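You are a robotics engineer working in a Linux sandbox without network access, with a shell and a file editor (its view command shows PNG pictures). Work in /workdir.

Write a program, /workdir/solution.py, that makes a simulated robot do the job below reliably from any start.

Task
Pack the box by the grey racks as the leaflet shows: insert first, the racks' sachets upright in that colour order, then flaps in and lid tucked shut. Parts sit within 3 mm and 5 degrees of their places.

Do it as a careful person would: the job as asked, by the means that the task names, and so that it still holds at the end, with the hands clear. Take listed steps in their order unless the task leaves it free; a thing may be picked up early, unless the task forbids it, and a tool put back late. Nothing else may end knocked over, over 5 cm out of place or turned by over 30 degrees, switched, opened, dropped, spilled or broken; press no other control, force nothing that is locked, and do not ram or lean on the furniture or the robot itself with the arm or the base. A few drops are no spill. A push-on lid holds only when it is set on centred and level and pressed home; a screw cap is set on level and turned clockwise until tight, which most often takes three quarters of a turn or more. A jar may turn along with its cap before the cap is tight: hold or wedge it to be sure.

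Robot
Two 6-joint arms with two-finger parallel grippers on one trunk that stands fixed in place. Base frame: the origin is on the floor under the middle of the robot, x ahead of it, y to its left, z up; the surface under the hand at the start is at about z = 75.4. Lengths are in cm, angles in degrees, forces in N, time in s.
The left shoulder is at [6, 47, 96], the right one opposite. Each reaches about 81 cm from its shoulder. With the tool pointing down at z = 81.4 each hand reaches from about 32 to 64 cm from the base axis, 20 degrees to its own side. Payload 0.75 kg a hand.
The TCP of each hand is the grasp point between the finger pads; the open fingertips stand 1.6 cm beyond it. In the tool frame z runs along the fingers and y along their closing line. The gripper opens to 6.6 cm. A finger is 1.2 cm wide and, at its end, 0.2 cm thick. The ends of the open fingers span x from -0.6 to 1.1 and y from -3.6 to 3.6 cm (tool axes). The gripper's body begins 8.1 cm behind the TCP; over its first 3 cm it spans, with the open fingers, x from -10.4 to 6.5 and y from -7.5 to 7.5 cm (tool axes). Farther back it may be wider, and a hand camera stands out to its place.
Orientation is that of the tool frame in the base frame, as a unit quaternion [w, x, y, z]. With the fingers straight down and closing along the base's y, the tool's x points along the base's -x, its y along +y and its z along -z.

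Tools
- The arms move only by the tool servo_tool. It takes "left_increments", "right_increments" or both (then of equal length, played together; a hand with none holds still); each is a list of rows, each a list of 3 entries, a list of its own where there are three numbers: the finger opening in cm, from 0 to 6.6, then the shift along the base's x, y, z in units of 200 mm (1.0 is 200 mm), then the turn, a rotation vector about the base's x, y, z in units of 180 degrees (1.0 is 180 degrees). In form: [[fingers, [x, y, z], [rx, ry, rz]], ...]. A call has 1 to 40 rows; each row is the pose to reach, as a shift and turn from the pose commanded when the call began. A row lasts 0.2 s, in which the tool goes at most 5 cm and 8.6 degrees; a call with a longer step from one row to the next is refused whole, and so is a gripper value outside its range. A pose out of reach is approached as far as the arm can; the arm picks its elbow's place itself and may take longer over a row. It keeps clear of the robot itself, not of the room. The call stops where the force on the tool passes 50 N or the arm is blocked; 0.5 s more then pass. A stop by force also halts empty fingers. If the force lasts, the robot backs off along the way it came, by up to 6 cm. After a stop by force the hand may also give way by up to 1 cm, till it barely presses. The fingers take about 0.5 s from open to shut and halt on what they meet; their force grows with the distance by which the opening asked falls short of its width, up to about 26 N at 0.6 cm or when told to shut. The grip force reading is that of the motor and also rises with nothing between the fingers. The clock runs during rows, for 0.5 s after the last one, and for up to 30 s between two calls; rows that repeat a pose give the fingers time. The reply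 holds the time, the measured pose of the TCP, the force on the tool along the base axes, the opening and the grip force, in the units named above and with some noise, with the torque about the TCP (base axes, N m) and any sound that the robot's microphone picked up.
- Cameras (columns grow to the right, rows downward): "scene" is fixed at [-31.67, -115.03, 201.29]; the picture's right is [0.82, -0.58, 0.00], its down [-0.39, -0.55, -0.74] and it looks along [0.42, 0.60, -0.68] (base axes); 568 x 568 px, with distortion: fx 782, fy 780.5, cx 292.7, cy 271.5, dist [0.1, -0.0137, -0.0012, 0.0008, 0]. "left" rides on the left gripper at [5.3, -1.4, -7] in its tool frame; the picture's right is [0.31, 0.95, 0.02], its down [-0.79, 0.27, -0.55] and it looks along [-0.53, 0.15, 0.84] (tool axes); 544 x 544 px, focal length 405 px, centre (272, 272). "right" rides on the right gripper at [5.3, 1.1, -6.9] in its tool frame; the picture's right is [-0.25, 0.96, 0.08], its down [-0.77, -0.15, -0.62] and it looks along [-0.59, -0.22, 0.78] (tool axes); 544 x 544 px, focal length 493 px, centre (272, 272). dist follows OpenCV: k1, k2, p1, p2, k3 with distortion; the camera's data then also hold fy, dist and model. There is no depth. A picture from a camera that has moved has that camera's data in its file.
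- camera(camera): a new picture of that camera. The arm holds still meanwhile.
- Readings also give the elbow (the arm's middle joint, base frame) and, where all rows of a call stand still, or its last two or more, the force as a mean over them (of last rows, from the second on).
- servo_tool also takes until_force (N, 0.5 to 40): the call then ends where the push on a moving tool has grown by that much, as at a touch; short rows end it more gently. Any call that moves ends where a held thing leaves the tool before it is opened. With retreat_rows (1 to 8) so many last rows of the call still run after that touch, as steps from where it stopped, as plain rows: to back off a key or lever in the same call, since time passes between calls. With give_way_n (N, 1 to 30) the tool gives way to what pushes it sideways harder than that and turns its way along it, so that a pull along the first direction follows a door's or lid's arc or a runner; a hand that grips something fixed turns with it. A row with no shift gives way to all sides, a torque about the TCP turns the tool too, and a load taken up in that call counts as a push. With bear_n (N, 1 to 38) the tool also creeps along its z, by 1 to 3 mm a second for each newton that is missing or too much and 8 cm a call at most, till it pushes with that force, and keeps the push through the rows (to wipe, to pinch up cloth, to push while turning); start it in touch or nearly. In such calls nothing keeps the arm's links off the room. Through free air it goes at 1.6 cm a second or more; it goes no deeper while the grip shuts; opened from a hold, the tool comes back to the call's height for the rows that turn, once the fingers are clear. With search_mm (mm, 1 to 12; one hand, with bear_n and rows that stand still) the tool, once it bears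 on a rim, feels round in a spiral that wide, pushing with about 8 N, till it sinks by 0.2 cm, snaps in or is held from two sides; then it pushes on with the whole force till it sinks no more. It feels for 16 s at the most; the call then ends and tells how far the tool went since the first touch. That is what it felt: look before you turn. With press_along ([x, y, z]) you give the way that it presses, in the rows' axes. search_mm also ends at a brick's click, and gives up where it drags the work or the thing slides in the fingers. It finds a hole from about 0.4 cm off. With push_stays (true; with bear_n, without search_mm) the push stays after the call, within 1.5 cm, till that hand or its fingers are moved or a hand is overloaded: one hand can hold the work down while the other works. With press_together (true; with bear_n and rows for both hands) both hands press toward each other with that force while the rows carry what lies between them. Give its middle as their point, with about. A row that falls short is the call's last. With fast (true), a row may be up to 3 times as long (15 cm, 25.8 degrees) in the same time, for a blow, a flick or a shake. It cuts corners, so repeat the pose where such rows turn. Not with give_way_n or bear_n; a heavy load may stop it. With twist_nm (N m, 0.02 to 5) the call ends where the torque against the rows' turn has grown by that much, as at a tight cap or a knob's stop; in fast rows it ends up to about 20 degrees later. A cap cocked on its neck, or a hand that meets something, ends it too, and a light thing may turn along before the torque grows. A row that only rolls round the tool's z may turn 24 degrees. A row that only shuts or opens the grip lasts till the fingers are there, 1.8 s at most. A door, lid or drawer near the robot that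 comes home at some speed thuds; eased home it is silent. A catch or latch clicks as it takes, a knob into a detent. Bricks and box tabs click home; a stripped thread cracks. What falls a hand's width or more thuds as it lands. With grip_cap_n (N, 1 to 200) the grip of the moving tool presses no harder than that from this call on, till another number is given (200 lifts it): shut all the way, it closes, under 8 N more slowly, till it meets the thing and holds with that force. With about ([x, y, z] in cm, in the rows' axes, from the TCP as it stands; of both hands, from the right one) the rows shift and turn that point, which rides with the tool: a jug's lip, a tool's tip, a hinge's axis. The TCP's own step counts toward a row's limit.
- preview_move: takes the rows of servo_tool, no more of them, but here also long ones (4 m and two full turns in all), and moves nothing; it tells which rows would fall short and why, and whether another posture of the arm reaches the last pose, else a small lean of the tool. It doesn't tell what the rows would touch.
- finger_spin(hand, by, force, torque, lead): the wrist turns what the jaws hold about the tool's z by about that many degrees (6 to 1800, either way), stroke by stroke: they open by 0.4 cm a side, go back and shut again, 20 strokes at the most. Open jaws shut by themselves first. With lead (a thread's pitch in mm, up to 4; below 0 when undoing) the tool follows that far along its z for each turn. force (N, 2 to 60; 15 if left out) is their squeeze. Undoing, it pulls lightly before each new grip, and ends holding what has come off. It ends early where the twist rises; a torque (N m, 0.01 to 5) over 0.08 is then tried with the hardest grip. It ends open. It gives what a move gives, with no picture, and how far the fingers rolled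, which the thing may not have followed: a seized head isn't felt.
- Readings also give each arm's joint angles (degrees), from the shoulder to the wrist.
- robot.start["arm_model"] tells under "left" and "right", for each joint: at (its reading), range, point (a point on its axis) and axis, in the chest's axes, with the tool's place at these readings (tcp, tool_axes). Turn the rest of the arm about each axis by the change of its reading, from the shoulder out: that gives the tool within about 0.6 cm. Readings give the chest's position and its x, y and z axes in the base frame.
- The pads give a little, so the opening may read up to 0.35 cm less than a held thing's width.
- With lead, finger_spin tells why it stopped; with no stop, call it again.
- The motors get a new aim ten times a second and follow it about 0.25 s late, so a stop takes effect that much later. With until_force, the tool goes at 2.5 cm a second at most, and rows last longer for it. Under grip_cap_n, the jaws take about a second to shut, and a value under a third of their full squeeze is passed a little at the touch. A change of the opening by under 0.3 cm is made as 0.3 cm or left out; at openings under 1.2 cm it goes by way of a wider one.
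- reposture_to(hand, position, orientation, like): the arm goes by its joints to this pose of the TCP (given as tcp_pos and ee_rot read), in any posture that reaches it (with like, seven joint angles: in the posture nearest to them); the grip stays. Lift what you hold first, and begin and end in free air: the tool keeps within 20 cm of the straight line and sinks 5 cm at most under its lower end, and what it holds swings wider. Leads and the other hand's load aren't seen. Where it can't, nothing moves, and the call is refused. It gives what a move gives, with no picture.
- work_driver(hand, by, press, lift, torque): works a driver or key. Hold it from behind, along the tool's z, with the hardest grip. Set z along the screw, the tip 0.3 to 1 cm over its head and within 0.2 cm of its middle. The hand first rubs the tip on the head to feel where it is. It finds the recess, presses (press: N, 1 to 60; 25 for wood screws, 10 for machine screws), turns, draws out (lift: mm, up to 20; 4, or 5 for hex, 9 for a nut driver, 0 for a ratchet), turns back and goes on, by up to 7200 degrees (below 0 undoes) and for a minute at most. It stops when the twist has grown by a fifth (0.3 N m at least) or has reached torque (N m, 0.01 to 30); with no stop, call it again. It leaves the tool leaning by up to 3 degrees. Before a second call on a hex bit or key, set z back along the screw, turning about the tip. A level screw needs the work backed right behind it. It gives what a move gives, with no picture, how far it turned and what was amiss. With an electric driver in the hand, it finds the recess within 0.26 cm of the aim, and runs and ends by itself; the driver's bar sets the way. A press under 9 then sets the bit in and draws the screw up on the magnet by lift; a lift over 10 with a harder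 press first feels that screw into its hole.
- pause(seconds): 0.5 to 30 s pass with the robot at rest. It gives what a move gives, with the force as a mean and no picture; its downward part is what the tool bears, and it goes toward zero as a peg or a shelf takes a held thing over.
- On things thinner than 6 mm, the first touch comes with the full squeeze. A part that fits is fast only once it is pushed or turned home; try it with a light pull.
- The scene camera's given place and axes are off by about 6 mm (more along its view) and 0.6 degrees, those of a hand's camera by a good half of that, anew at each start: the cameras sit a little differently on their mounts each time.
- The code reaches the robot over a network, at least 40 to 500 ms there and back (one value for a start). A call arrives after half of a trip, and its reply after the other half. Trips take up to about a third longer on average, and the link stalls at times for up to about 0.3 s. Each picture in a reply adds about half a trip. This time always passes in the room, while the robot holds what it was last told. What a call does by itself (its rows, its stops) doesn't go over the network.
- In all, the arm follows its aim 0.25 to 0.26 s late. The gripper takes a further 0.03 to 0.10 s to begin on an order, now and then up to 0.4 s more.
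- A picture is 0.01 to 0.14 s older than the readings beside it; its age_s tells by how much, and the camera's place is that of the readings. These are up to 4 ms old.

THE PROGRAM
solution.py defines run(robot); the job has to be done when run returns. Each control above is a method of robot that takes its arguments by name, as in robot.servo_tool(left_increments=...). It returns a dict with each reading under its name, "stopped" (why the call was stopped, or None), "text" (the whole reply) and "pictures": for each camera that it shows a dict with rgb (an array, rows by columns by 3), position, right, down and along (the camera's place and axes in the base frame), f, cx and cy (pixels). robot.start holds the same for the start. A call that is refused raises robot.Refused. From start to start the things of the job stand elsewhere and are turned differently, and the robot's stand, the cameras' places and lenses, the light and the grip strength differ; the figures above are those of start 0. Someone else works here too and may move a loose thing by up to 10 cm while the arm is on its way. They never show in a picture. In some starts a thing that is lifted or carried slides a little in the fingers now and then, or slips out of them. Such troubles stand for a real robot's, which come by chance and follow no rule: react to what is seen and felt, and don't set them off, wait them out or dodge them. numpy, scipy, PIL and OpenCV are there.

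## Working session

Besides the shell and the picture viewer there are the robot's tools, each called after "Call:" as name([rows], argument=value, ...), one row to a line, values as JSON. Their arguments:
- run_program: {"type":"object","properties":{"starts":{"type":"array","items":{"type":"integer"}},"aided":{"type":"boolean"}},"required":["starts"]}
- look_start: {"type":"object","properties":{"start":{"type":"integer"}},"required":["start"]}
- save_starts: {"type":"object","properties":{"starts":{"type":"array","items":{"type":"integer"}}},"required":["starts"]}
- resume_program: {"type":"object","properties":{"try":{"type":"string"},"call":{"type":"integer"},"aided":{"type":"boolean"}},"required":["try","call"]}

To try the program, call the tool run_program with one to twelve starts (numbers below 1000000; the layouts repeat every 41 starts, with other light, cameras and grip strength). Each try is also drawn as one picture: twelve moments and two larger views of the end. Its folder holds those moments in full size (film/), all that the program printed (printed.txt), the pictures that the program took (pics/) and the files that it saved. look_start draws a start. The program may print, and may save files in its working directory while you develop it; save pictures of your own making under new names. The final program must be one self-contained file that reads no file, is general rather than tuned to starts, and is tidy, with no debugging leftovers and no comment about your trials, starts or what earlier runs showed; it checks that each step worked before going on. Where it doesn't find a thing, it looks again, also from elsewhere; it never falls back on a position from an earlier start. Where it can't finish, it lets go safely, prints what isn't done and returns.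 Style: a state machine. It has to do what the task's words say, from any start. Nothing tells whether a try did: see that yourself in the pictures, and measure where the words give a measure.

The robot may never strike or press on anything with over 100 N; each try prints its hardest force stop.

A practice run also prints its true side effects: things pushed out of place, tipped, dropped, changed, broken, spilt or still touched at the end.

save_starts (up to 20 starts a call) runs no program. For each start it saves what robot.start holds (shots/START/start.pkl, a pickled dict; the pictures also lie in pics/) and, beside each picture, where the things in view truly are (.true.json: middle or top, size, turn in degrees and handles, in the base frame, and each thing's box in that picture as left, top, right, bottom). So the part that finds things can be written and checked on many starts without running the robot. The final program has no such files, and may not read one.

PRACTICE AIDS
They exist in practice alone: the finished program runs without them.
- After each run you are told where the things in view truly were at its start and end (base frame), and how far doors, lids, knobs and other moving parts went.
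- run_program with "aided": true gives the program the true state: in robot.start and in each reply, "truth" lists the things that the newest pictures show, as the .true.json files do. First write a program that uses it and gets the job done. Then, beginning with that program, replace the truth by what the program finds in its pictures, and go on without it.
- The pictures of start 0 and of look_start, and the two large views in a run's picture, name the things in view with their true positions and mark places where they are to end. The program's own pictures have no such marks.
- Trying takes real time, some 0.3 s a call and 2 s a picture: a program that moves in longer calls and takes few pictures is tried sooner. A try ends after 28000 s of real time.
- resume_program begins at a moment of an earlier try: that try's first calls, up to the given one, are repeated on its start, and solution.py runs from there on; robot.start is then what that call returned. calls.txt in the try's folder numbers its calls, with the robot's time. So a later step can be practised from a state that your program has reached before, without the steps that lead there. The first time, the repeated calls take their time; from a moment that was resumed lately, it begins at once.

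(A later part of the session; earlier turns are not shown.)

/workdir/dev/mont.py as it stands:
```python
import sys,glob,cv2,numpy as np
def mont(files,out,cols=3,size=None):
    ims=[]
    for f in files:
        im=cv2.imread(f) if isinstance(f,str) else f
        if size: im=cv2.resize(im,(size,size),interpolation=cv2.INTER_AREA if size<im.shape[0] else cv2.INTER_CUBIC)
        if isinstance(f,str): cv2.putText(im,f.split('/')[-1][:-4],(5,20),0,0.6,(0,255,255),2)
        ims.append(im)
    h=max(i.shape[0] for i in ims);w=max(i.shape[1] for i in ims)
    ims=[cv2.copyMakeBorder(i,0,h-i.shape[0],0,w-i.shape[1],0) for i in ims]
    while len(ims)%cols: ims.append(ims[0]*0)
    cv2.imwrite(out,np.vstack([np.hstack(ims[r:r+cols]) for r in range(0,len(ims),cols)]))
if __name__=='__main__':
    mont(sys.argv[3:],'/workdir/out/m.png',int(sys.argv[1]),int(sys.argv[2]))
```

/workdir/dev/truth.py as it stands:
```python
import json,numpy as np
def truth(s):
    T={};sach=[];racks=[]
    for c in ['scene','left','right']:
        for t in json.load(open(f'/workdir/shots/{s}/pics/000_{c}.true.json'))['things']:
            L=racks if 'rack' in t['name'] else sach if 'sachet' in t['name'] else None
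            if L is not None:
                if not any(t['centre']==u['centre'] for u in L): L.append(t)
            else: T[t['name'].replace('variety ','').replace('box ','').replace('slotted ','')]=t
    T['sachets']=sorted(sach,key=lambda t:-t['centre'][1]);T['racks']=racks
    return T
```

```bash
cd /workdir && cat src/60_scene.py src/70_job.py
```

```text
# ---------------------------------------------------------------- the scene

@dataclass
class Sighting:
    """A pose as a camera saw it, so that it gains from all that is learnt of the arm later."""
    hand: str
    joints: np.ndarray
    seen: np.ndarray


@dataclass(eq=False)
class Sachet:
    hand: str
    hue: float
    sighting: Sighting
    colour: str = None
    slot: int = None
    in_rack: bool = True
    packed: bool = False


OCTAHEDRON = 1.25 * np.vstack([np.eye(3), -np.eye(3)])


class Scene:
    """Knows where everything is, looks at it and takes the hands safely past it."""

    def __init__(self, rig):
        self.rig, self.world = rig, rig.world
        self.racks, self.sachets, self.known = {}, [], set()
        self.leaflet = self.insert_in_box = None
        self.loads = {hand: np.zeros((0, 4)) for hand in HANDS}
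        self.shapes = {"box": EMPTY_BOX, "insert": INSERT}
        self.lid = LID_OPEN

    @property
    def box(self):
        return self.world.thing("box")

    def in_box(self, T):
        return self.box @ scaled(T, self.world.scale)

    def where(self, sighting, height=0.0):
        """A sighting as an upright pose at this nominal height."""
        T = self.world.unview(sighting, sighting.seen)
        return pose((0, 0, yaw_of(T)), (*T[:2, 3], self.world.table + height * self.world.scale))

    def top_of(self, sachet):
        return self.where(sachet.sighting, RACK_FLOOR + SACHET_HEIGHT)

    def leaflet_foot(self):
        """The leaflet's pose and its own scale, which follows from its standing on the table."""
        eye, T = self.world.camera(self.leaflet)[:3, 3], self.world.unview(self.leaflet, self.leaflet.seen)
        stretch = (eye[2] - self.world.table) / (eye[2] - T[2, 3])
        return pose((0, 0, yaw_of(T)), eye + stretch * (T[:3, 3] - eye)), stretch * self.world.scale

    # -- what is in the way

    def leaflet_block(self):
        foot, scale = self.leaflet_foot()
        return block(foot @ rot_y(LEAFLET_LEAN), (0, -LEAFLET_Y * scale, 0), (4, LEAFLET_Y * scale, LEAFLET_TOP * scale))

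    def part_blocks(self, headroom=0.0):
        """The racks and the parts that stand outside the box."""
        blocks = [block(self.where(rack), (-4, -7.8, 0), (4, 7.8, 3)) for rack in self.racks.values()]
        blocks += [block(self.top_of(sachet), (-4.7, -0.3, -6), (4.7, 0.3, headroom))
                   for sachet in self.sachets if sachet.in_rack]
        if "insert" in self.known:
            blocks.append(block(self.world.thing("insert"), (-5, -6.8, 0), (5, 6.8, 2.8 + headroom)))
        return blocks

    def obstacles(self, hand):
        other, scale = OTHER[hand], self.world.scale
        blocks = self.part_blocks() + [block(shift(z=self.world.table), (0, -90, -9), (90, 90, 0))]
        blocks += [block(shift(*ball[:3]), (0, 0, 0), (0, 0, 0), ball[3] + 1)
                   for ball in placed(self.world.hand(other), self.balls(other))]
        if self.leaflet:
            blocks.append(self.leaflet_block())
        if "box" in self.known:
            blocks += [block(self.box, scale * np.array([-5.3, -8.2, 0]), scale * np.array([5.3, 8.2, 8.8])),
                       lid_block(self.box, scale, self.lid)]
        else:
            blocks.append(block(shift(z=self.world.table), (28, -20, 0), (70, 25, 18)))
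        return blocks

    def balls(self, hand):
        return np.vstack([hand_balls(self.rig.arms[hand].width), self.loads[hand]])

    def travel(self, hand, goal, *then, **how):
        """Take a hand to the goal by the clearest of several ways, then straight through further poses."""
        here, arm, balls, blocks = self.world.hand(hand), self.rig.arms[hand], self.balls(hand), self.obstacles(hand)
        pitch = -np.degrees(np.arcsin((here[2, 0] + goal[2, 0]) / 2))
        middle = shift(*(here[:3, 3] + goal[:3, 3]) / 2) @ pointing((yaw_of(here) + yaw_of(goal)) / 2, pitch)
        routes = [[middle, goal]]
        for rise, back in itertools.product((0, 4, 9, 15), (0, 6, 12)):
            top = max(here[2, 3], goal[2, 3]) + rise
            routes.append([moved(T, (x, 0, top - T[2, 3])) for T, x in ((here, 0), (middle, -back), (goal, 0))] + [goal])

        def cost(route):
            way = along([here] + route)
            room = clearance(np.array([placed(T, balls) for T in way]), blocks)
            return lack(room, 1.6).sum() + 0.03 * len(way) + 10 * lack(min(map(arm.slack_in_reach, way)), 0.7)

        for route in sorted(routes, key=cost)[:4]:
            if self.rig.path(hand, route, 16) is not None:
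                if cost(route) > 3: note('  TIGHT travel', hand, float(cost(route)))  #D
                return self.rig.go(hand, *route, *then, **how)
        raise Trouble(f"the {hand} hand finds no way")

    def park(self, hand):
        y = self.where(self.racks[hand])[1, 3] + SIDE[hand] * 8
        self.travel(hand, shift(25, y, 104) @ pointing(0, 0), opening=6.6)

    # -- looking

    def aimed(self, hand, target, distance, heading, pitch):
        """The tool pose whose camera sees the target between the fingertips, along this heading."""
        eye = self.rig.arms[hand].mount[:3, 3]
        ray = unit([0.9, 0, 1.6] - eye)
        x, y, _ = apply(pointing(0, pitch), ray)
        turn = pointing(heading - np.degrees(np.arctan2(y, x)), pitch)
        return shift(*target - apply(turn, eye + distance * ray)) @ turn

    def face(self, hand, target, views, avoid=()):
        """Take the first of the views (distance, heading, pitch) that has room and is within reach."""
        blocks, arm = self.obstacles(hand) + list(avoid), self.rig.arms[hand]
        poses = [self.aimed(hand, target, *view) for view in views]
        costs = [lack(clearance(placed(T, hand_balls(6.6)), blocks), 2) + lack(arm.slack_in_reach(T), 2) + 0.02 * i
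                 for i, T in enumerate(poses)]
        if min(costs) > 2.5:
            raise Trouble(f"the {hand} hand has no room for a view")
        self.travel(hand, poses[np.argmin(costs)], opening=6.6)

    def look(self, hand):
        """A picture in which the other hand is masked."""
        picture, other = self.rig.look(hand), OTHER[hand]
        T = inv(self.world.camera(picture)) @ self.world.hand(other)
        for ball in placed(T, hand_balls(self.rig.arms[other].width)):
            if ball[2] > 2 * ball[3]:
                picture.cover(ball[:3] + ball[3] * OCTAHEDRON)
        return picture

    def spot(self, name, picture, reach=0.0, turn=40):
        """Learn a thing's place from a picture, searching within reach if it isn't where it was."""
        world, shape = self.world, self.shapes[name]
        if name == "box" and name in self.known and world.measure(name, picture, shape, 0.74 if reach else 0.6):
            return True
        if not reach:
            return False
        fit, quality = search_shape(picture, shape, world.view(picture, world.thing(name)),
                                    (reach, reach, 0, 0, 0, turn), PAST_INSERT if name == "insert" else None)
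        note('  search', name, float(quality))  #D
        if quality < 0.66:
            return False
        if name not in self.known or not world.measure(name, picture, shape, fit.support - 0.06, (3, 2, 1.2), fit.pose):
            world.put(name, world.unview(picture, fit.pose), 3)
            return name not in self.known or bool(world.measure(name, picture, shape, 0.66, (3, 2, 1.2), fit.pose))
        return True

    def locate(self, name, hand, distance=27, heading=0, pitch=-5):
        """Look at the box or the insert until it is where it was expected, in the middle of the picture."""
        height, misses = 7 if name == "box" else 1.5, 0
        for _ in range(6):
            before = self.world.thing(name)
            aside = [(0, 0), (0, 0), (0, 8), (0, -8), (-8, 0), (8, 0)][misses]
            views = itertools.product(distance + 7 * bool(misses) + np.array([0, 4, -3, 8]),
                                      heading - SIDE[hand] * np.array([0, 25, 50]), pitch + np.array([0, 10, 20, 30]))
            self.face(hand, before[:3, 3] + (*aside, height), views)
            if not self.spot(name, self.look(hand), 12):
                misses += 1
            elif norm(gap(before, self.world.thing(name))[0]) < 2.5 and not misses:
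                return self.world.thing(name)
            else:
                misses = 0
        raise Trouble(f"the {name} can't be seen")

    def find_rack(self, hand):
        for x, y in ((27, 21), (27, 31), (27, 10), (35, 21), (20, 21), (34, 32), (34, 10)):
            self.travel(hand, shift(x, SIDE[hand] * y, 106) @ pointing(0, -8))
            picture = self.look(hand)
            below = self.world.view(picture, shift(x + 12, SIDE[hand] * y, self.world.table))
            seen, quality = search_rack(picture, below, (15, 12, 0, 0, 0, 45))
            note('  rack', hand, float(quality))  #D
            if quality > 0.7:
                self.racks[hand] = Sighting(hand, picture.joints, seen)
                return
        raise Trouble(f"the {hand} rack can't be found")

    def find(self, name, hands, guess):
        """Search for the box or the insert round a guess until two pictures agree."""
        world, turn = self.world, 180 if name == "box" else 90
        for aside, hand in itertools.product(((0, 0), (-6, 0), (6, 0), (0, 8), (0, -8)), hands):
            world.put(name, shift(*guess + (*aside, 0)), 3)
            self.park(OTHER[hand])
            for distance in (36, 30, 33):
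                before = world.thing(name)
                views = itertools.product((distance, distance + 5), (0, -SIDE[hand] * 30), (-5, 8, 20))
                self.face(hand, before[:3, 3] + (0, 0, 5 if name == "box" else 1), views)
                if not self.spot(name, self.look(hand), 12, turn):
                    break
                by, turned = gap(before, world.thing(name))
                if distance != 36 and norm(by) < 2 and abs(wrap(turned[2], 2 * turn)) < 8:
                    self.known.add(name)
                    return hand
        raise Trouble(f"the {name} can't be found")

    def find_sachets(self, hand):
        """The five sachets of a rack, seen at a slant so that their faces show."""
        for heading, pitch in ((55, 5), (70, 12), (40, 15)):
            rack = self.where(self.racks[hand])
            views = itertools.product((29, 33), yaw_of(rack) + SIDE[hand] * heading * np.array([-1, -0.7, 1]), [pitch])
            self.face(hand, rack[:3, 3] + (0, 0, 4), views)
            picture, found = self.look(hand), []
            seen, _ = search_rack(picture, self.world.view(picture, rack), (10, 10, 0, 0, 0, 20))
            self.racks[hand] = Sighting(hand, picture.joints, seen)
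            for slot, out in enumerate((0.5, 0, 0, 0, -0.5)):
                seat, spans = seen @ rack_seat(slot) @ shift(y=out), (2.7, 1.1 + abs(out), 0, 0, 0, 8)
                T, quality = max((search_sachet(picture, hue, seat, spans) for hue in HUES.values()), key=lambda m: m[1])
                hue, _ = hue_at(picture, apply(T, lattice(np.linspace(-4, 4, 30), 0, [-0.25, -0.45])))
                note('  sachet', hand, slot, float(quality), float(hue)); mark(picture, T)  #D
                if quality > 0.2:
                    found.append(Sachet(hand, hue, Sighting(hand, picture.joints, T)))
            if len(found) == 5:
                return found
        raise Trouble(f"the {hand} rack doesn't show five sachets")

    def read_leaflet(self):
        """The colour order, from the icons in the corners of the leaflet's steps 3 to 7."""
        icons = np.array([[(1 - step % 4) * LEAFLET_CELL + 1.15, LEAFLET_ROWS[step // 4] - 1] for step in range(2, 7)])
        window = lattice(np.arange(-0.9, 1, 0.07), np.arange(-0.9, 1, 0.07), 0)[:, :2]
        guess, hues = shift(*self.where(self.racks["right"])[:3, 3] + (10, -10, 0)), {}
        for heading, pitch in ((0, 35), (-10, 40), (10, 30), (-20, 35), (15, 42), (0, 28)):
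            unread = [i for i in range(5) if i not in hues]
            foot = self.leaflet_foot()[0] if self.leaflet else guess
            target = apply(foot, on_leaflet(icons[unread].mean(0) * [0.8, 1] - [0, 5]))
            self.face("right", target, [(distance, heading, pitch) for distance in (38, 34, 42)])
            picture = self.look("right")
            fit, quality = search_shape(picture, LEAFLET, self.world.view(picture, foot), (7, 12, 3, 0, 0, 12), PAST_LEAFLET)
            note('  leaflet', float(quality)); mark(picture, fit.pose, LEAFLET)  #D
            if quality < 0.62:
                continue
            self.leaflet = Sighting("right", picture.joints, fit.pose)
            for i in unread:
                points = apply(fit.pose, on_leaflet(icons[i] + window))
                if picture.shows(picture.project(points)).all():
                    hues[i] = icon_hue(picture, points)
            if len(hues) == 5:
                note('  icons', np.array([hues[i] for i in range(5)]))  #D
                return name_colours([hues[i] for i in range(5)], 1)
        raise Trouble("the leaflet can't be read")


# ---------------------------------------------------------------- the job

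GRIP_CAP = 9


class Job:
    """The state machine. Each state is a method that gives the name of the next one."""

    def __init__(self, robot):
        self.rig = Rig(robot)
        self.world, self.scene = self.rig.world, Scene(self.rig)
        self.sachet = self.grip = None

    def move(self, hand, *poses, **how):
        stopped = self.rig.go(hand, *poses, **how)
        if stopped:
            raise Trouble(f"the {hand} hand was stopped: {stopped}")

    def planner(self):
        scene = self.scene
        front = min(scene.where(rack)[0, 3] for rack in scene.racks.values()) - 4
        return Planner(self.rig.arms, self.world.scale, scene.leaflet_block(), scene.part_blocks(headroom=9), front)

    def insert_top(self):
        T = self.world.thing("insert")
        return pose((0, 0, wrap(yaw_of(T) + 25, 180) - 25), T[:3, 3] + (0, 0, RIB_TOP * self.world.scale))

    def seat(self, sachet):
        """The pose in which a sachet is to end."""
        x, y, _ = self.scene.insert_in_box[:3, 3]
        return self.scene.in_box(pose((0, 0, yaw_of(self.scene.insert_in_box)), (x / 2, y, 0)) @ box_seat(sachet.slot))

    def survey(self):
        scene = self.scene
        self.rig.go_both({hand: [shift(27, SIDE[hand] * 21, 106) @ pointing(0, -8)] for hand in HANDS}, opening=6.6)
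        for hand in HANDS:
            scene.find_rack(hand)
        order = scene.read_leaflet()
        left, right = (scene.where(scene.racks[hand])[:3, 3] for hand in HANDS)
        first = scene.find("box", HANDS[::-1], (left + right) / 2 + (7, 0, 0))
        for hand in (first, OTHER[first]):
            scene.locate("box", hand, 26, -SIDE[hand] * 10, -8)
            scene.locate("box", hand, 27, -SIDE[hand] * 65, 22)
            scene.park(hand)
        scene.find("insert", ["left"], left + (14, 0, 0))
        scene.sachets = scene.find_sachets("left") + scene.find_sachets("right")
        for sachet, colour in zip(scene.sachets, name_colours([sachet.hue for sachet in scene.sachets], 2)):
            sachet.colour = colour
        scene.sachets.sort(key=lambda sachet: order.index(sachet.colour))
        for slot, sachet in enumerate(scene.sachets):
            sachet.slot = slot
        note(order, [s.colour[0] + s.hand[0] for s in scene.sachets])  #D
        return "place_box"

    def place_box(self):
        """Slide the box to where both hands reach into it."""
        scene, scale = self.scene, self.world.scale
        moves = [(sachet.hand, scene.top_of(sachet), scaled(box_seat(sachet.slot), scale))
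                 for sachet in scene.sachets if not sachet.packed]
        if "insert" in scene.known:
            moves.append(("left", self.insert_top(), shift(z=RIB_TOP)))
        plan = self.planner().place_for(scene.box, moves)
        if plan:
            hand, route = plan
            note('  plan', hand, route[-1][:2, 3], float(yaw_of(route[-1])))  #D
            before = scene.box
            scene.park(OTHER[hand])
            if norm(gap(before, scene.locate("box", hand))[0]) > 1:
                return "place_box"
            grips = [wall_grip(T, scale, hand) for T in [scene.box] + route]
            scene.travel(hand, moved(grips[0], (0, 0, 5)), opening=3)
            self.move(hand, grips[0], speed=6)
            self.rig.settle(hand, grips[0], 0.3, 0.2)
            self.rig.grip(hand, 0, grip_cap_n=GRIP_CAP)
            self.move(hand, *[moved(T, (0, 0, 0.3)) for T in grips], speed=6)
            self.move(hand, grips[-1], speed=4)
            self.rig.grip(hand, 3)
            self.move(hand, moved(grips[-1], (0, 0, 6)))
            self.world.put("box", route[-1], 1)
            scene.locate("box", hand)
            scene.park(hand)
        return "next_part"

    def next_part(self):
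        if self.scene.insert_in_box is None:
            return "take_insert"
        self.sachet = next((sachet for sachet in self.scene.sachets if not sachet.packed), None)
        return "take_sachet" if self.sachet else "fold_flaps"

    def take_insert(self):
        """Grip the insert across its five middle ribs."""
        scene, world, scale = self.scene, self.world, self.world.scale
        scene.locate("insert", "left", 24, yaw_of(self.insert_top()))
        pitch, _ = self.planner().pitch_for("left", self.insert_top(), scene.in_box(shift(z=RIB_TOP)), scene.box)
        span = (4 * RIB_PITCH + 0.55) * scale
        scene.travel("left", tips_at(self.insert_top() @ shift(-2.5), 0, pitch, -2.5), opening=span + 0.35)
        if not world.measure("insert", scene.look("left"), INSERT, 0.65, (12, 8, 5, 3, 2)):
            raise Trouble("the insert isn't under the hand")
        above = tips_at(self.insert_top(), 0, pitch, -0.7)
        self.move("left", above, speed=5)
        self.rig.settle("left", above)
        self.move("left", tips_at(self.insert_top(), 0, pitch, RIB_BITE), speed=3)
        width = self.rig.grip("left", 0, grip_cap_n=GRIP_CAP)
        note('  width', float(width), float(span))  #D
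        if abs(width - span + 0.1) > 0.45:
            raise Trouble("the fingers missed the insert's ribs")
        self.grip = inv(world.hand("left")) @ self.insert_top() @ shift(z=-RIB_TOP * scale)
        scene.known.discard("insert")
        scene.loads["left"] = placed(self.grip, balls_at(lattice(np.linspace(-5, 5, 4), np.linspace(-6.8, 6.8, 5), 0)))
        self.move("left", moved(world.hand("left"), (0, 0, 10.5)), speed=8)
        return "set_insert"

    def watch(self, hand, T, tool):
        """Turn a hand's camera on the pose T from the box's side, clear of the other hand at the pose tool."""
        avoid = [block(shift(*ball[:3]), (0, 0, -8), (0, 0, 3), ball[3]) for ball in placed(tool, BODY_BALLS)]
        views = [(distance, yaw_of(self.scene.box) - SIDE[hand] * heading, pitch)
                 for heading in (82, 70, 58, 46, 35) for pitch in (32, 22) for distance in (26, 30)]
        self.scene.face(hand, T[:3, 3], views, avoid)

    def set_insert(self):
        scene, world = self.scene, self.world

        def holding(height, back=0.0):
            return scene.in_box(shift(back, 0, height)) @ inv(self.grip)

        self.watch("right", scene.in_box(shift(z=7.5)), holding(7.5))
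        if not scene.spot("box", scene.look("right"), 12):
            raise Trouble("the box can't be seen")
        scene.travel("left", holding(10.5))
        for height in (9.4, 7.4):
            self.move("left", holding(height), speed=5)
            self.rig.settle("left", holding(height))
            for hand, doubt in (("left", spread(0.2, 0.15, 0.2, 1, 3, 1)), ("right", spread(0.15, 0.05, 0.15, 0.5, 1, 0.5))):
                picture = scene.look(hand)
                fit = fit_shape(picture, INSERT, world.view(picture, world.hand("left") @ self.grip), doubt, (6, 4, 3, 2, 1.5))
                note('  held', hand, float(fit.support), fit.change); mark(picture, fit.pose, INSERT)  #D
                picture.cover(apply(fit.pose, np.vstack([lattice([-INSERT_X, INSERT_X], [-INSERT_Y, INSERT_Y], 0),
                                                         lattice([-RIB_X, RIB_X], [-INSERT_Y, INSERT_Y], RIB_TOP)])))
                scene.spot("box", picture)
                if fit.support > 0.6:
                    self.grip = inv(world.hand("left")) @ world.unview(picture, fit.pose)
                elif hand == "left":
                    raise Trouble("the insert isn't in the hand")
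            compare(self, 'insert', world.hand("left") @ self.grip @ shift(z=1.35))  #D
        self.rig.settle("left", holding(7.3, 0.12))
        self.move("left", holding(5.8, 0.12), holding(4), holding(0.3), speed=3)
        self.rig.settle("left", holding(0.25), 0.15)
        scene.look("right"); compare(self, 'insert', world.hand("left") @ self.grip @ shift(z=1.35))  #D
        self.rig.grip("left", (4 * RIB_PITCH + 0.55) * world.scale + 0.4)
        scene.loads["left"] = np.zeros((0, 4))
        self.move("left", moved(world.hand("left"), (0, 0, 2)), speed=3, rest=0)
        self.move("left", moved(world.hand("left"), (0, 0, 8)))
        return "check_insert"

    def check_insert(self):
        scene, world = self.scene, self.world
        scene.shapes["box"] = OPEN_BOX
        scene.face("left", scene.in_box(shift(z=4))[:3, 3],
                   itertools.product((24, 27, 21), [yaw_of(scene.box)], (-15, -8, 0)))
        picture = scene.look("left")
        world.loosen("box", 0.2)
        if not scene.spot("box", picture, 12):
            raise Trouble("the box can't be seen")
        floor = world.view(picture, scene.in_box(shift(z=0.1)))
        fit = fit_shape(picture, RIBS, floor, spread(0.15, 0.15, 0.1, 0.5, 0.5, 1), (4, 3, 2, 1.2))
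        note('  insert in box', float(fit.support), fit.change); mark(picture, fit.pose, RIBS)  #D
        compare(self, 'insert', world.unview(picture, fit.pose) @ shift(z=1.35))  #D
        if fit.support < 0.6:
            raise Trouble("the insert doesn't lie in the box")
        scene.insert_in_box = nudged(np.eye(4), fit.change)
        return "next_part"

    def sight_sachet(self, sachet, views, spans):
        scene, hand = self.scene, sachet.hand
        top = scene.top_of(sachet)
        scene.face(hand, top[:3, 3] - (0, 0, 1), [(d, yaw_of(top) + heading, p) for d, heading, p in views])
        picture = scene.look(hand)
        T, quality = search_sachet(picture, sachet.hue, self.world.view(picture, top), spans)
        note('  sight', float(quality), difference(self.world.view(picture, top), T)); mark(picture, T)  #D
        if quality < 0.2:
            raise Trouble(f"a {sachet.colour} sachet isn't where it was")
        sachet.sighting = Sighting(hand, picture.joints, T)

    def take_sachet(self):
        scene, world, sachet, hand = self.scene, self.world, self.sachet, self.sachet.hand
        pitch, _ = self.planner().pitch_for(hand, scene.top_of(sachet), self.seat(sachet), scene.box)
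        if norm(gap(world.hand(OTHER[hand]), scene.box)[0][:2]) < 14:
            scene.park(OTHER[hand])
        slants = [(d, SIDE[hand] * heading, 8) for heading in (-55, -40, 55) for d in (22, 26)]
        self.sight_sachet(sachet, slants, (2, 1.2, 0, 0, 0, 6))
        self.sight_sachet(sachet, itertools.product((17, 21, 25), [-SIDE[hand] * 15], (5, 15)), (0, 0.9, 0, 0, 0, 4))
        hover = moved(self.seat(sachet), (0, 0, SACHET_HOVER))
        self.watch(OTHER[hand], hover @ shift(z=-4.5), tips_at(hover, 0, pitch, SACHET_BITE))
        top = scene.top_of(sachet)
        scene.travel(hand, tips_at(top, 0, pitch, -2.5), opening=2)
        self.move(hand, tips_at(top, 0, pitch, -0.6), speed=5, rest=0)
        self.move(hand, tips_at(top, 0, pitch, SACHET_BITE), speed=4)
        self.rig.settle(hand, tips_at(top, 0, pitch, SACHET_BITE), 0.12, 0.2)
        width = self.rig.grip(hand, 0, grip_cap_n=GRIP_CAP)
        note('  pitch', pitch, 'width', float(width))  #D
        self.grip, sachet.in_rack = inv(world.hand(hand)) @ top, False
        scene.loads[hand] = placed(self.grip, balls_at(lattice(np.linspace(-4.7, 4.7, 5), 0, [0, -3, -6]), 0.2))
        self.move(hand, moved(world.hand(hand), (0, 0, 3)), speed=5, rest=0)
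        self.move(hand, moved(world.hand(hand), (0, 0, SACHET_CARRY - 3.8)), speed=12, rest=0)
        return "set_sachet"

    def set_sachet(self):
        scene, world, sachet, hand = self.scene, self.world, self.sachet, self.sachet.hand

        def holding(height):
            return moved(self.seat(sachet), (0, 0, height)) @ inv(self.grip)

        scene.travel(hand, holding(SACHET_CARRY), speed=12)
        for _ in range(3):
            self.move(hand, holding(SACHET_HOVER), speed=5)
            picture = scene.look(hand); mark(picture, world.view(picture, scene.box), OPEN_BOX); mark(picture, world.view(picture, world.hand(hand) @ self.grip))  #D
            picture = scene.look(OTHER[hand])
            held = world.view(picture, world.hand(hand) @ self.grip)
            T, quality = search_sachet(picture, sachet.hue, held, (2, 0, 1.2, 0, 12, 0), SACHET_HEIGHT)
            note('  held', float(quality), difference(held, T)); mark(picture, T)  #D
            if quality < 0.2:
                raise Trouble(f"the {sachet.colour} sachet isn't in the hand")
            picture.cover(apply(T, lattice([-SACHET_X, SACHET_X], 0, [0, -SACHET_HEIGHT])))
            if not scene.spot("box", picture, 12):
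                raise Trouble("the box can't be seen")
            change = difference(world.hand(hand) @ self.grip, world.unview(picture, T)) * [1, 0, 1, 0, 1, 0]
            self.grip = nudged(self.grip, change)
            compare(self, 'sachet', world.hand(hand) @ self.grip @ shift(z=-2.95 * world.scale))  #D
            if norm(change[:3]) < 0.8 and abs(change[4]) < 3:
                break
        self.rig.settle(hand, holding(SACHET_HOVER - 0.3), 0.15, 0.3)
        self.move(hand, holding(3.3), speed=5)
        self.rig.settle(hand, holding(3.2), 0.08, 0.3)
        self.move(hand, holding(0.2), speed=3)
        scene.look(OTHER[hand]); compare(self, 'sachet', world.hand(hand) @ self.grip @ shift(z=-2.95 * world.scale))  #D
        self.rig.grip(hand, 0.8)
        scene.loads[hand] = np.zeros((0, 4))
        self.move(hand, moved(world.hand(hand), (0, 0, 2)), speed=4, rest=0)
        self.move(hand, moved(world.hand(hand), (0, 0, 5)), rest=0)
        return "check_sachet"

    def check_sachet(self):
        scene, world, sachet, hand = self.scene, self.world, self.sachet, self.sachet.hand
        world.loosen("box", 0.05)
        picture = scene.look(OTHER[hand])
        scene.spot("box", picture, 12)
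        seat = world.view(picture, self.seat(sachet))
        T, quality = search_sachet(picture, sachet.hue, seat, (0.6, 0.5, 0, 0, 0, 0), 1.0)
        note('  seated', float(quality), difference(seat, T)); mark(picture, T)  #D
        compare(self, 'sachet', self.seat(sachet) @ shift(z=-2.95 * world.scale))  #D
        sachet.packed = True
        return "next_part"

    def fold_flaps(self):
        self.scene.park("right"); self.scene.locate("box", "left", 24, yaw_of(self.scene.box), -12)  #D
        self.scene.park("left")  #D
        return "done"

    def run(self, state="survey"):
        while state != "done":
            snapshot(self, state)  #D
            state = getattr(self, state)()
        snapshot(self, state)  #D


def run(robot):
    Job(robot).run()
```

```bash
cd /workdir && cat dev/x7.py dev/xl.py dev/rec.py dev/build.py dev/show.py
```

```text
def _go(rig):
    def go(h,*p,**k):
        while rig.go(h,*p,**k):
            here=rig.world.hand(h);p=p[int(np.argmin([norm(gap(here,q)[0]) for q in p])):]
    return go
def _x(self):
    rig=self.rig;W=self.world;S=self.scene;robot=rig.robot;go=_go(rig);k=W.scale
    def at(*p): return S.in_box(shift(*p))
    def strad(p,f,lean,pitch,yaw=90,tip=(.5,1.6),s=1): return at(*p)@rot_z(s*(90-yaw))@rot_y(-lean)@pointing(-s*90,pitch)@shift(-tip[0],-s*f*3.3,-tip[1])
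    for h,x,R in (('left',-1,pointing(-30,20)),('right',-3,rot_x(25)@pointing(-15,35))):
        s=SIDE[h]
        tip=lambda y,z:at(x,s*y,z)@R@shift(-.76,0,-1.6)
        S.travel(h,tip(10,11),tip(9.8,7.9),opening=0)
        go(h,tip(7.2,8.1),tip(6.3,7.8),tip(5.8,7.2),tip(5.7,6.6),speed=2.5,touching=True); ang(self,'flap down',h=h)
        if h=='left':
            go(h,tip(5.7,9),tip(9,13),speed=6)
            hook=lambda a,r,y=6.9:strad(apply(lid_pose(a),[-r,y,0]),1,0,45,tip=(0,-1))
            S.travel(h,moved(hook(127,7,12),(0,0,3)),opening=6.6)
    h='left'
    go(h,hook(127,7),hook(100,7),hook(82,6.5),speed=6); ang(self,'hook','left')
    def Wp(x,z,w,lean,y=5.8): return strad((x,y,z),-w/6.6,lean,20,tip=(.76,1.6))
    go(h,Wp(-1.4,8.6,6.6,27),speed=5)
    go(h,Wp(-1.4,6.6,6.6,27),speed=3,touching=True); ang(self,'W down','left')
    for w,l in ((5.8,33),(5.0,36)):
        go(h,Wp(-1.4,6.6,w,l),speed=2.5,opening=w,touching=True)
    ang(self,'W %.1f'%w,'left')
    top=lambda y,z:at(-1.5,-y,z)@R@shift(-.27,0,-1.6)
    go('right',tip(5.7,7.5),tip(10,8.5),top(11,14),speed=6)
    w,l=4,35
    go(h,Wp(-1.4,6.6,w,l),speed=2.5,opening=w,touching=True);ang(self,'W %.1f'%w,'left')
    go('right',top(5,14),top(5,12.3),speed=6); ang(self,'over','left')
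    go(h,Wp(-1.4,7.3,w,l),Wp(-1.4,8,w,l,10),speed=4);go(h,strad((-2,14,13),-1,0,45)); ang(self,'out','right')
    go('right',top(5,7.5),speed=4); ang(self,'low','right')
    go('right',top(5,14),speed=6); ang(self,'free','right')
    S.face('right',at(-2,0,5)[:3,3],[(d,yaw_of(S.box)+a,15) for a in(30,20) for d in(24,27,30)])
    W.loosen('box',.5);S.shapes['box']=BOX_BODY;S.spot('box',S.look('right'))
    snapshot(self,'y')
    return 'y' if 'FAIL' not in ''.join(_REC.lines) else 'done'
def _y(self):
    rig=self.rig;W=self.world;S=self.scene;robot=rig.robot;go=_go(rig);k=W.scale
    def at(*p): return S.in_box(shift(*p))
    def strad(p,f,lean,pitch,yaw=90,tip=(.5,1.6),s=1): return at(*p)@rot_z(s*(90-yaw))@rot_y(-lean)@pointing(-s*90,pitch)@shift(-tip[0],-s*f*3.3,-tip[1])
    T=lambda x,z,y=1:at(x,y,z)@pointing(-75,40)@shift(-.27,0,-1.6)
    def F(p,yaw=0,dx=0,dz=0,low=False):
        R=rot_z(-yaw)@rot_x(24)@pointing(0,15)
        return at(p[0]+dx,1.5-2.7*low,p[2]+dz)@R@shift(.6,1.5 if low else -1.5,-1.6+.55*low)
    def pt(psi,b,s):
        v=apply(tuck_pose(0,b),[-s,0,0])-LID_HINGE
        return apply(lid_pose(psi),[-norm(v),0,0])
    def log(t): ang(self,t,'right');note('   F',apply(inv(S.box)@W.hand('right'),[-.6,1.5,1.6])/k)
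    go('right',F([-10,0,12]),opening=3)
    go('left',T(7,11),T(7,5.6),speed=8,opening=0);go('left',T(6.2,5.6),speed=2)
    psi=27.4-5.8;E=lambda b:pt(psi,b,TUCK_LENGTH)
    go('right',F(E(38),0,-1.5,low=True),speed=5);rig.settle('right',F(E(38),0,-.6,low=True));log('F0')
    go('right',F(E(38),low=True),F(E(60),low=True),speed=2,touching=True);log('60')
    go('right',F(E(78),2,.1,low=True),speed=2,touching=True);log('78')
    go('right',F(E(82),10,.1,low=True),speed=2,touching=True);log('82')
    go('right',F(pt(psi+2,96,1.1),28,.2),speed=2,touching=True);log('H')
    for p in (14,8,4,0,-2):
        go('right',F(pt(p,100,1.1),28,.35),speed=2,touching=True);log('p%d'%p)
    go('left',T(7,5.6),T(7,10),T(0,10,2),T(0,7.3,2),speed=5);log('T')
    go('right',F([-8,0,7.5],28),speed=3);log('F off')
    for z in (6.8,6.2,5.6):
        go('left',T(0,z,2),speed=2,touching=True);ang(self,'T%.1f'%z,'right')
    go('left',T(0,12,2),speed=4);ang(self,'end','right')
    sach(self,'s')
    return 'done'
Job.x=_x;Job.y=_y
def ang(self,tag,cam='scene',h='left'):
    rig=self.rig;W=self.world;S=self.scene
    r=rig.robot.camera(camera=cam)
    f=next((q for _,_,q in _REC.log[::-1] if 'left_wrist_force' in q))
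    note(tag,*['%s %s'%(t['name'][12:15],t['now']) for t in sorted(r['truth'],key=lambda t:t['name']) if 'now' in t],*[(t['centre'],t['yaw'],t['tilt']) for t in true_things('variety box',r)],
         *[apply(inv(S.box)@W.hand(h),[.76,s*rig.arms[h].width/2,1.6])[::2]/W.scale for s in(-1,1)],f['left_wrist_force'],f['right_wrist_force'])
def sach(self,tag,cam='scene'):
    r=self.rig.robot.camera(camera=cam) if cam else None
    if not true_things('variety box',r): return note(tag,'no box')
    b=true_things('variety box',r)[0];k=b['size'][0]/14
    B=pose((0,0,b['yaw']+90),b['centre'])@shift(z=-3.3*k)
    def lean(t):
        c=apply(inv(B),t['corners']);return np.degrees(np.arctan(np.linalg.lstsq(np.c_[c[:,[2,0]],np.ones(4)],c[:,1],rcond=None)[0][0]))
    ss=sorted([(*apply(inv(B),t['centre']),lean(t)) for t in true_things('sachet',r)],key=lambda s:-s[1])
    note(tag,' '.join('(%.2f %.2f %d)'%(x,wrap(y-.5*RIB_PITCH*k,RIB_PITCH*k),t) for x,y,z,t in ss if abs(y)<7.5 and abs(x)<5))


# ---- development recorder
import pickle as _pickle, traceback as _tb, time as _time
class _Rec:
    def __init__(s, robot):
        s._r = robot; s.start = robot.start; s.Refused = robot.Refused; s.log = [('start', {}, robot.start)]; s.lines = []; s.t = 0
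    def __getattr__(s, name):
        def call(**kw):
            try: r = getattr(s._r, name)(**kw)
            except s.Refused as e:
                s.log.append((name, kw, {'refused': str(e)})); note('REFUSED', e); raise
            s.log.append((name, kw, r)); s.t = r.get('time_s', s.t)
            if r.get('stopped'): note('STOPPED', r['stopped'])
            odd = [l for l in r.get('text', '').split('\n') if not l.startswith(('left_', 'right_', 'time_s', 'chest', 'taken', 'left joints', 'right joints', 'truth'))]
            if odd: note('TEXT', odd)
            return r
        return call
_REC = None
def note(*a):
    with np.printoptions(precision=2, suppress=True, linewidth=200):
        _REC.lines.append('[%d %.0fs] ' % (len(_REC.log) - 1, _REC.t) + ' '.join('%.2f' % x if isinstance(x, float) else str(x) for x in a))
def true_things(name, r=None):
    r = r or next(r for _, _, r in _REC.log[::-1] if r.get('truth'))
    return [t for t in r.get('truth', []) if t['name'].endswith(name)]
_measure = World.measure
def _m(self, name, picture, *a, **k):
    f = _measure(self, name, picture, *a, **k)
    note('  measure', name, picture.hand, *((float(f.support), f.count, f.change) if f else ('FAIL',)), '->', self.x[self.part[name]], 'z', float(self.table), 'k %.3f' % self.scale)
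    if f: mark(picture, f.pose, a[0])
    return f
World.measure = _m
import io as _io, base64 as _b64, zlib as _zl
_c = [[x, 0, z] for x, z in ((-SACHET_X, 0), (SACHET_X, 0), (SACHET_X, -5.9), (-SACHET_X, -5.9))]
_SACH = Shape([[_c[i], _c[(i + 1) % 4]] for i in range(4)], step=.3)
def mark(picture, T, shape=_SACH):
    r = next(r for _, k, r in _REC.log[::-1] if k.get('camera') == picture.hand)
    r.setdefault('marks', []).append(picture.outline(shape, T)[1])
def compare(job, name, T):
    rs = [r for _, _, r in _REC.log[::-1] if r.get('truth')]
    if not rs: return
    b = next(t for r in rs for t in true_things('variety box', r)); k = b['size'][0] / 14
    B = pose((0, 0, b['yaw'] + 90), b['centre']) @ shift(z=-3.3 * k)
    mine = apply(inv(job.scene.box), T[:3, 3]); c = [apply(inv(B), t['centre']) for t in true_things(name, rs[0])]
    note('  CMP', name, 'mine', mine, 'true-mine', min(c, key=lambda c: norm(c - mine)) - mine if c else None)
class _P(_pickle.Pickler):
    def persistent_id(s, o):
        if o is _REC: return '_REC'
        if isinstance(o, type) and globals().get(o.__name__) is o and o is not Rotation: return o.__name__
class _U(_pickle.Unpickler):
    def persistent_load(s, n): return globals()[n]
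_SNAPS = {}
def snapshot(job, state):
    f = _io.BytesIO(); _P(f).dump(job); _SNAPS[len(_REC.log) - 1] = (state, f.getvalue())
    if state != 'next_part': note('==', state, *([job.sachet.slot, job.sachet.hand] if job.sachet else []))
_RESUME = None
def _resume(robot):
    job = _U(_io.BytesIO(_zl.decompress(_b64.b64decode(_RESUME[1])))).load(); job.run(_RESUME[0])
_run = _resume if _RESUME else run
def run(robot):
    global _REC
    _REC = _Rec(robot); t0 = _time.time(); c0 = _time.process_time()
    try: _run(_REC)
    except BaseException:
        note(_tb.format_exc()); print(_tb.format_exc()[-300:])
    finally:
        note('real', _time.time() - t0, 'cpu', _time.process_time() - c0)
        if not getattr(robot, 'replay', False) is True:
            _pickle.dump(_REC.log, open('log.pkl', 'wb')); _pickle.dump(_SNAPS, open('snaps.pkl', 'wb')); open('notes.txt', 'w').write('\n'.join(_REC.lines) + '\n')
# build.py [final] | [extra.py ...] [resume RUN CALL [STATE]]
import sys,glob,pickle,zlib,base64
a=sys.argv[1:];s=''.join(open(f).read() for f in sorted(glob.glob('/workdir/src/*.py')))
if a[:1]==['final']: s=''.join(l for l in s.splitlines(True) if not l.rstrip().endswith('#D'))
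else:
    while a and a[0].endswith('.py'): s+='\n\n'+open(a.pop(0)).read()
    r=open('/workdir/dev/rec.py').read()
    if a:
        st,b=pickle.load(open(glob.glob('/workdir/runs/'+a[1]+'*')[0]+'/snaps.pkl','rb'))[int(a[2])]
        r=r.replace('_RESUME = None','_RESUME = (%r, %r)'%((a[3:]+[st])[0],base64.b64encode(zlib.compress(b))))
    s+=r
compile(s,'solution.py','exec');open('/workdir/solution.py','w').write(s)
# show.py run cols size call... : hand pictures of the given calls, turned upright
import sys,pickle,glob,cv2,numpy as np
sys.path.insert(0,'/workdir/dev')
from mont import mont
d=sorted(glob.glob('/workdir/runs/'+sys.argv[1]+'*'))[0]
L=pickle.load(open(d+'/log.pkl','rb'));ims=[]
for c in sys.argv[4:]:
    c=int(c)
    while not L[c][2].get('pictures'): c+=1
    for n,p in L[c][2]['pictures'].items():
        im=np.ascontiguousarray(np.asarray(p['rgb'],np.uint8)[...,::-1])
        for j,m in enumerate(L[c][2].get('marks',[])):
            for u in m: cv2.circle(im,tuple(np.rint(u*8).astype(int).tolist()),7,[(0,255,0),(255,255,0),(255,0,255)][j%3],-1,cv2.LINE_AA,3)
        if n!='scene': im=np.ascontiguousarray(im[::-1,::-1])
        cv2.putText(im,f'{c} {n}',(5,25),0,0.8,(0,255,255),2);ims.append(im)
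mont(ims,'/workdir/out/m.png',int(sys.argv[2]),int(sys.argv[3]))
```

```bash
cd /workdir && cat runs/023_start25/notes.txt | cut -c1-260; ls runs/023_start25 runs/023_start25/film; cat dev/lib.py
```

```text
[0 0s] == y
[6 618s] F0 lef 10.4 lid 28.6 rig 10.4 tuc 62.0 ([36.5, -0.5, 79.0], -87.0, 0) [6.12 4.83] [6.12 4.83] [13.4, -10.9, -5.6] [-8.2, -13.5, -0.9]
[6 618s]    F [-6.2   1.9  11.72]
[8 619s] 60 lef 12.5 lid 33.8 rig 12.5 tuc 34.4 ([36.5, -0.5, 79.0], -87.0, 0) [6.11 4.83] [6.11 4.83] [13.9, -10.8, -6.6] [-8.4, -12.9, 2.0]
[8 619s]    F [-5.42  1.92 11.63]
[10 621s] 78 lef 12.6 lid 34.1 rig 12.6 tuc 16.1 ([36.6, -0.6, 79.0], -86.0, 0) [6.12 4.86] [6.12 4.86] [14.1, -11.8, -6.7] [-10.3, -14.2, -0.1]
[10 621s]    F [-4.87  1.83 11.19]
[11 623s] TEXT ['heard: thud']
[12 623s] 82 lef 11.0 lid 30.2 rig 11.0 tuc 8.5 ([36.7, -0.6, 79.0], -86.0, 0) [6.16 4.9 ] [6.16 4.9 ] [14.6, -11.0, -6.3] [-8.7, -14.5, 2.7]
[12 623s]    F [-4.33  1.91 11.33]
[13 626s] TEXT ['heard: thud']
[14 626s] H lef 9.5 lid 26.4 rig 9.5 tuc 12.6 ([36.9, -0.6, 79.1], -85.0, 1) [6.27 5.  ] [6.27 5.  ] [13.9, -9.7, -6.2] [-9.1, -15.0, 1.2]
[14 626s]    F [-4.42  1.73 10.91]
[15 629s] TEXT ['heard: thud']
[16 629s] p14 lef 4.4 lid 11.5 rig 4.4 tuc 44.6 ([37.1, -0.6, 79.3], -85.0, 3) [6.46 5.13] [6.46 5.13] [13.5, -9.5, -5.9] [-3.9, 3.9, 6.9]
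[16 629s]    F [-4.72  1.77  9.18]
[18 630s] p8 lef 2.4 lid 4.7 rig 2.4 tuc 53.6 ([37.1, -0.6, 79.3], -85.0, 3) [6.46 5.14] [6.46 5.14] [12.1, -9.0, -5.2] [-2.0, 5.0, 6.4]
[18 630s]    F [-5.01  1.8   7.94]
[20 632s] p4 lef 1.5 lid 1.9 rig 1.5 tuc 53.6 ([37.1, -0.6, 79.2], -85.0, 2) [6.46 5.14] [6.46 5.14] [12.6, -8.8, -5.3] [-1.6, 3.5, 6.4]
[20 632s]    F [-5.06  1.7   7.35]
[22 634s] p0 lef 1.2 lid 1.1 rig 1.2 tuc 59.4 ([37.1, -0.6, 79.0], -86.0, 0) [6.36 5.15] [6.36 5.15] [11.2, -9.2, -7.0] [-5.7, -2.6, 5.9]
[22 634s]    F [-5.22  1.6   6.73]
[24 636s] p-2 lef 1.2 lid 0.9 rig 1.2 tuc 62.5 ([37.2, -0.6, 79.0], -86.0, 0) [6.38 5.16] [6.38 5.16] [11.9, -8.9, -7.1] [-9.4, -11.6, 7.4]
[24 636s]    F [-5.18  1.89  6.73]
[26 640s] T lef 1.0 lid 0.4 rig 1.0 tuc 71.4 ([37.5, -0.6, 79.0], -86.0, 0) [1.51 9.69] [1.51 9.69] [0.9, 17.6, 21.2] [-8.2, -8.0, 7.3]
[26 640s]    F [-4.9   1.76  6.57]
[28 643s] F off lef 2.0 lid 3.8 rig 2.0 tuc 59.2 ([37.4, -0.9, 79.0], -86.0, 0) [-0.36  7.1 ] [-0.36  7.1 ] [2.1, -1.1, 3.9] [5.1, 14.8, -6.0]
[28 643s]    F [-8.11  1.49  7.58]
[30 644s] T6.8 lef 1.1 lid 0.6 rig 1.1 tuc 69.9 ([37.6, -1.0, 79.0], -87.0, 0) [-0.18  6.81] [-0.18  6.81] [0.4, -0.8, 7.4] [6.5, 14.8, -5.8]
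[32 646s] T6.2 lef 0.9 lid 0.2 rig 0.9 tuc 80.0 ([37.7, -1.1, 79.0], -87.0, 0) [-0.12  6.7 ] [-0.12  6.7 ] [-3.1, 6.0, 13.2] [5.4, 15.2, -5.8]
[34 648s] T5.6 lef 0.9 lid 0.1 rig 0.9 tuc 80.0 ([37.8, -1.2, 79.0], -87.0, 0) [0.03 6.68] [0.03 6.68] [-1.1, 3.7, 14.5] [6.8, 15.1, -6.3]
[36 650s] end lef 6.2 lid 16.9 rig 6.2 tuc 58.6 ([37.8, -1.3, 79.0], -87.0, 0) [-0.12 11.26] [-0.12 11.26] [-1.7, 0.7, -7.5] [6.8, 14.9, -5.5]
[37 650s] s (-0.12 -0.17 -7) (-0.19 -0.33 -11) (-0.04 -0.10 -4) (-0.32 -0.34 -8) (-0.27 -0.11 -1) (0.16 -0.19 -8) (0.20 -0.05 3) (-0.06 0.00 2) (0.27 0.02 5) (-0.29 0.09 6)
[37 650s] == done
[37 650s] real 112.20 cpu 0.39
runs/023_start25:
calls.txt
film
film.png
log.pkl
notes.txt
pics
printed.txt
snaps.pkl
solution.py

runs/023_start25/film:
00_607s.png
01_607s.png
02_640s.png
03_640s.png
04_640s.png
05_640s.png
06_651s.png
07_651s.png
08_651s.png
09_651s.png
10_651s.png
11_651s.png
import glob,pickle,sys
sys.path.insert(0,'/workdir/dev')
for _f in sorted(glob.glob('/workdir/src/*.py')): exec(compile(open(_f).read(),_f,'exec'))
from truth import truth
from mont import mont
np.set_printoptions(precision=2,suppress=True,linewidth=200)
def start(s): return pickle.load(open(f'/workdir/shots/{s}/start.pkl','rb'))
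def log(run): return pickle.load(open(sorted(glob.glob('/workdir/runs/'+run))[0]+'/log.pkl','rb'))
class _Fake:
    def __init__(s,L): s.start=L[0][2];s.Refused=RuntimeError
    def camera(s,camera): return s.reply
def survey(s):
    """rig, {(hand,tag):picture}, truth"""
    L=log(f'011_start{s}');f=_Fake(L);rig=Rig(f);P={}
    for n,k,r in L[1:]:
        if n=='servo_tool':
            for a in rig.arms.values(): a.read(r)
        elif 'tag' in r: f.reply=r;P[k['camera'],r['tag']]=rig.look(k['camera'])
    al=[t for _,_,r in L for t in r.get('truth',[])]
    get=lambda n:sorted({tuple(np.round(np.array(t['centre'])/2)):t for t in al[::-1] if t['name'].endswith(n)}.values(),key=lambda t:-t['centre'][1])
    b=get('variety box')[0];k=b['size'][0]/14;z=b['foot_top_z'][0]
    ps=lambda t,p=180:pose((0,0,wrap(t['yaw']+90,p)),t['centre'][:2]+[z])
    T={'k':k,'z':z,'box':ps(b,360),'insert':ps(get('insert')[0]),'left rack':ps(get('rack')[0]),'right rack':ps(get('rack')[-1]),'sachets':get('sachet'),'leaflet':(get('leaflet')+[None])[0]}
    return rig,P,T
SURVEYED=[0,3,4,12,14,15,26,28,29,36]
def bgr(p): return np.ascontiguousarray(p.rgb.clip(0,255).astype(np.uint8)[...,::-1])
def draw(p,shape=None,T=None,im=None,col=(0,255,0),z=1):
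    if im is None: im=cv2.resize(bgr(p),None,fx=z,fy=z,interpolation=cv2.INTER_CUBIC)
    z=im.shape[0]/544
    if shape is not None:
        for u in p.outline(shape,T)[1]: cv2.circle(im,tuple(np.rint(((u+.5)*z-.5)*8).astype(int).tolist()),8,col,-1,cv2.LINE_AA,3)
    return im
def up(im,text=''):
    im=np.ascontiguousarray(im[::-1,::-1]);cv2.putText(im,str(text),(5,25),0,.8,(0,255,255),2);return im
NAME={'orange':'orange','lemon':'yellow','apple':'green','berry':'red','grape':'purple'}
_c=[[x,0,z] for x,z in((-SACHET_X,0),(SACHET_X,0),(SACHET_X,-5.9),(-SACHET_X,-5.9))];SACH=Shape([[_c[i],_c[(i+1)%4]] for i in range(4)],step=.3)
```

View /workdir/start0/pics/000_scene.png

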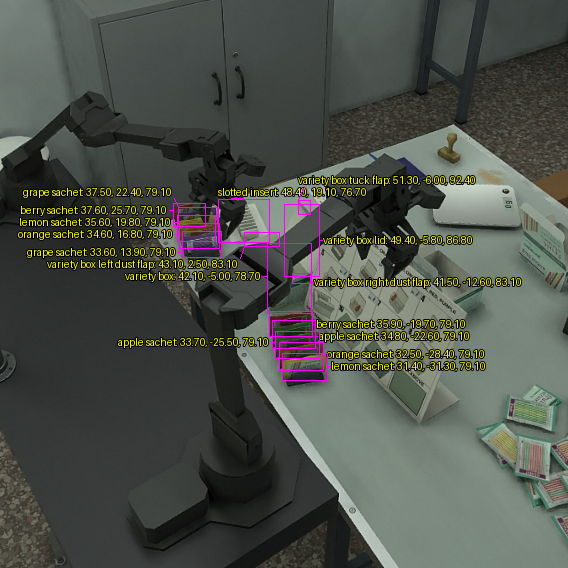

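```bash
cd /workdir && python3 dev/show.py 023 3 460 6 8 10 12 14 16 18 22 24
```

```text
(no output)
```

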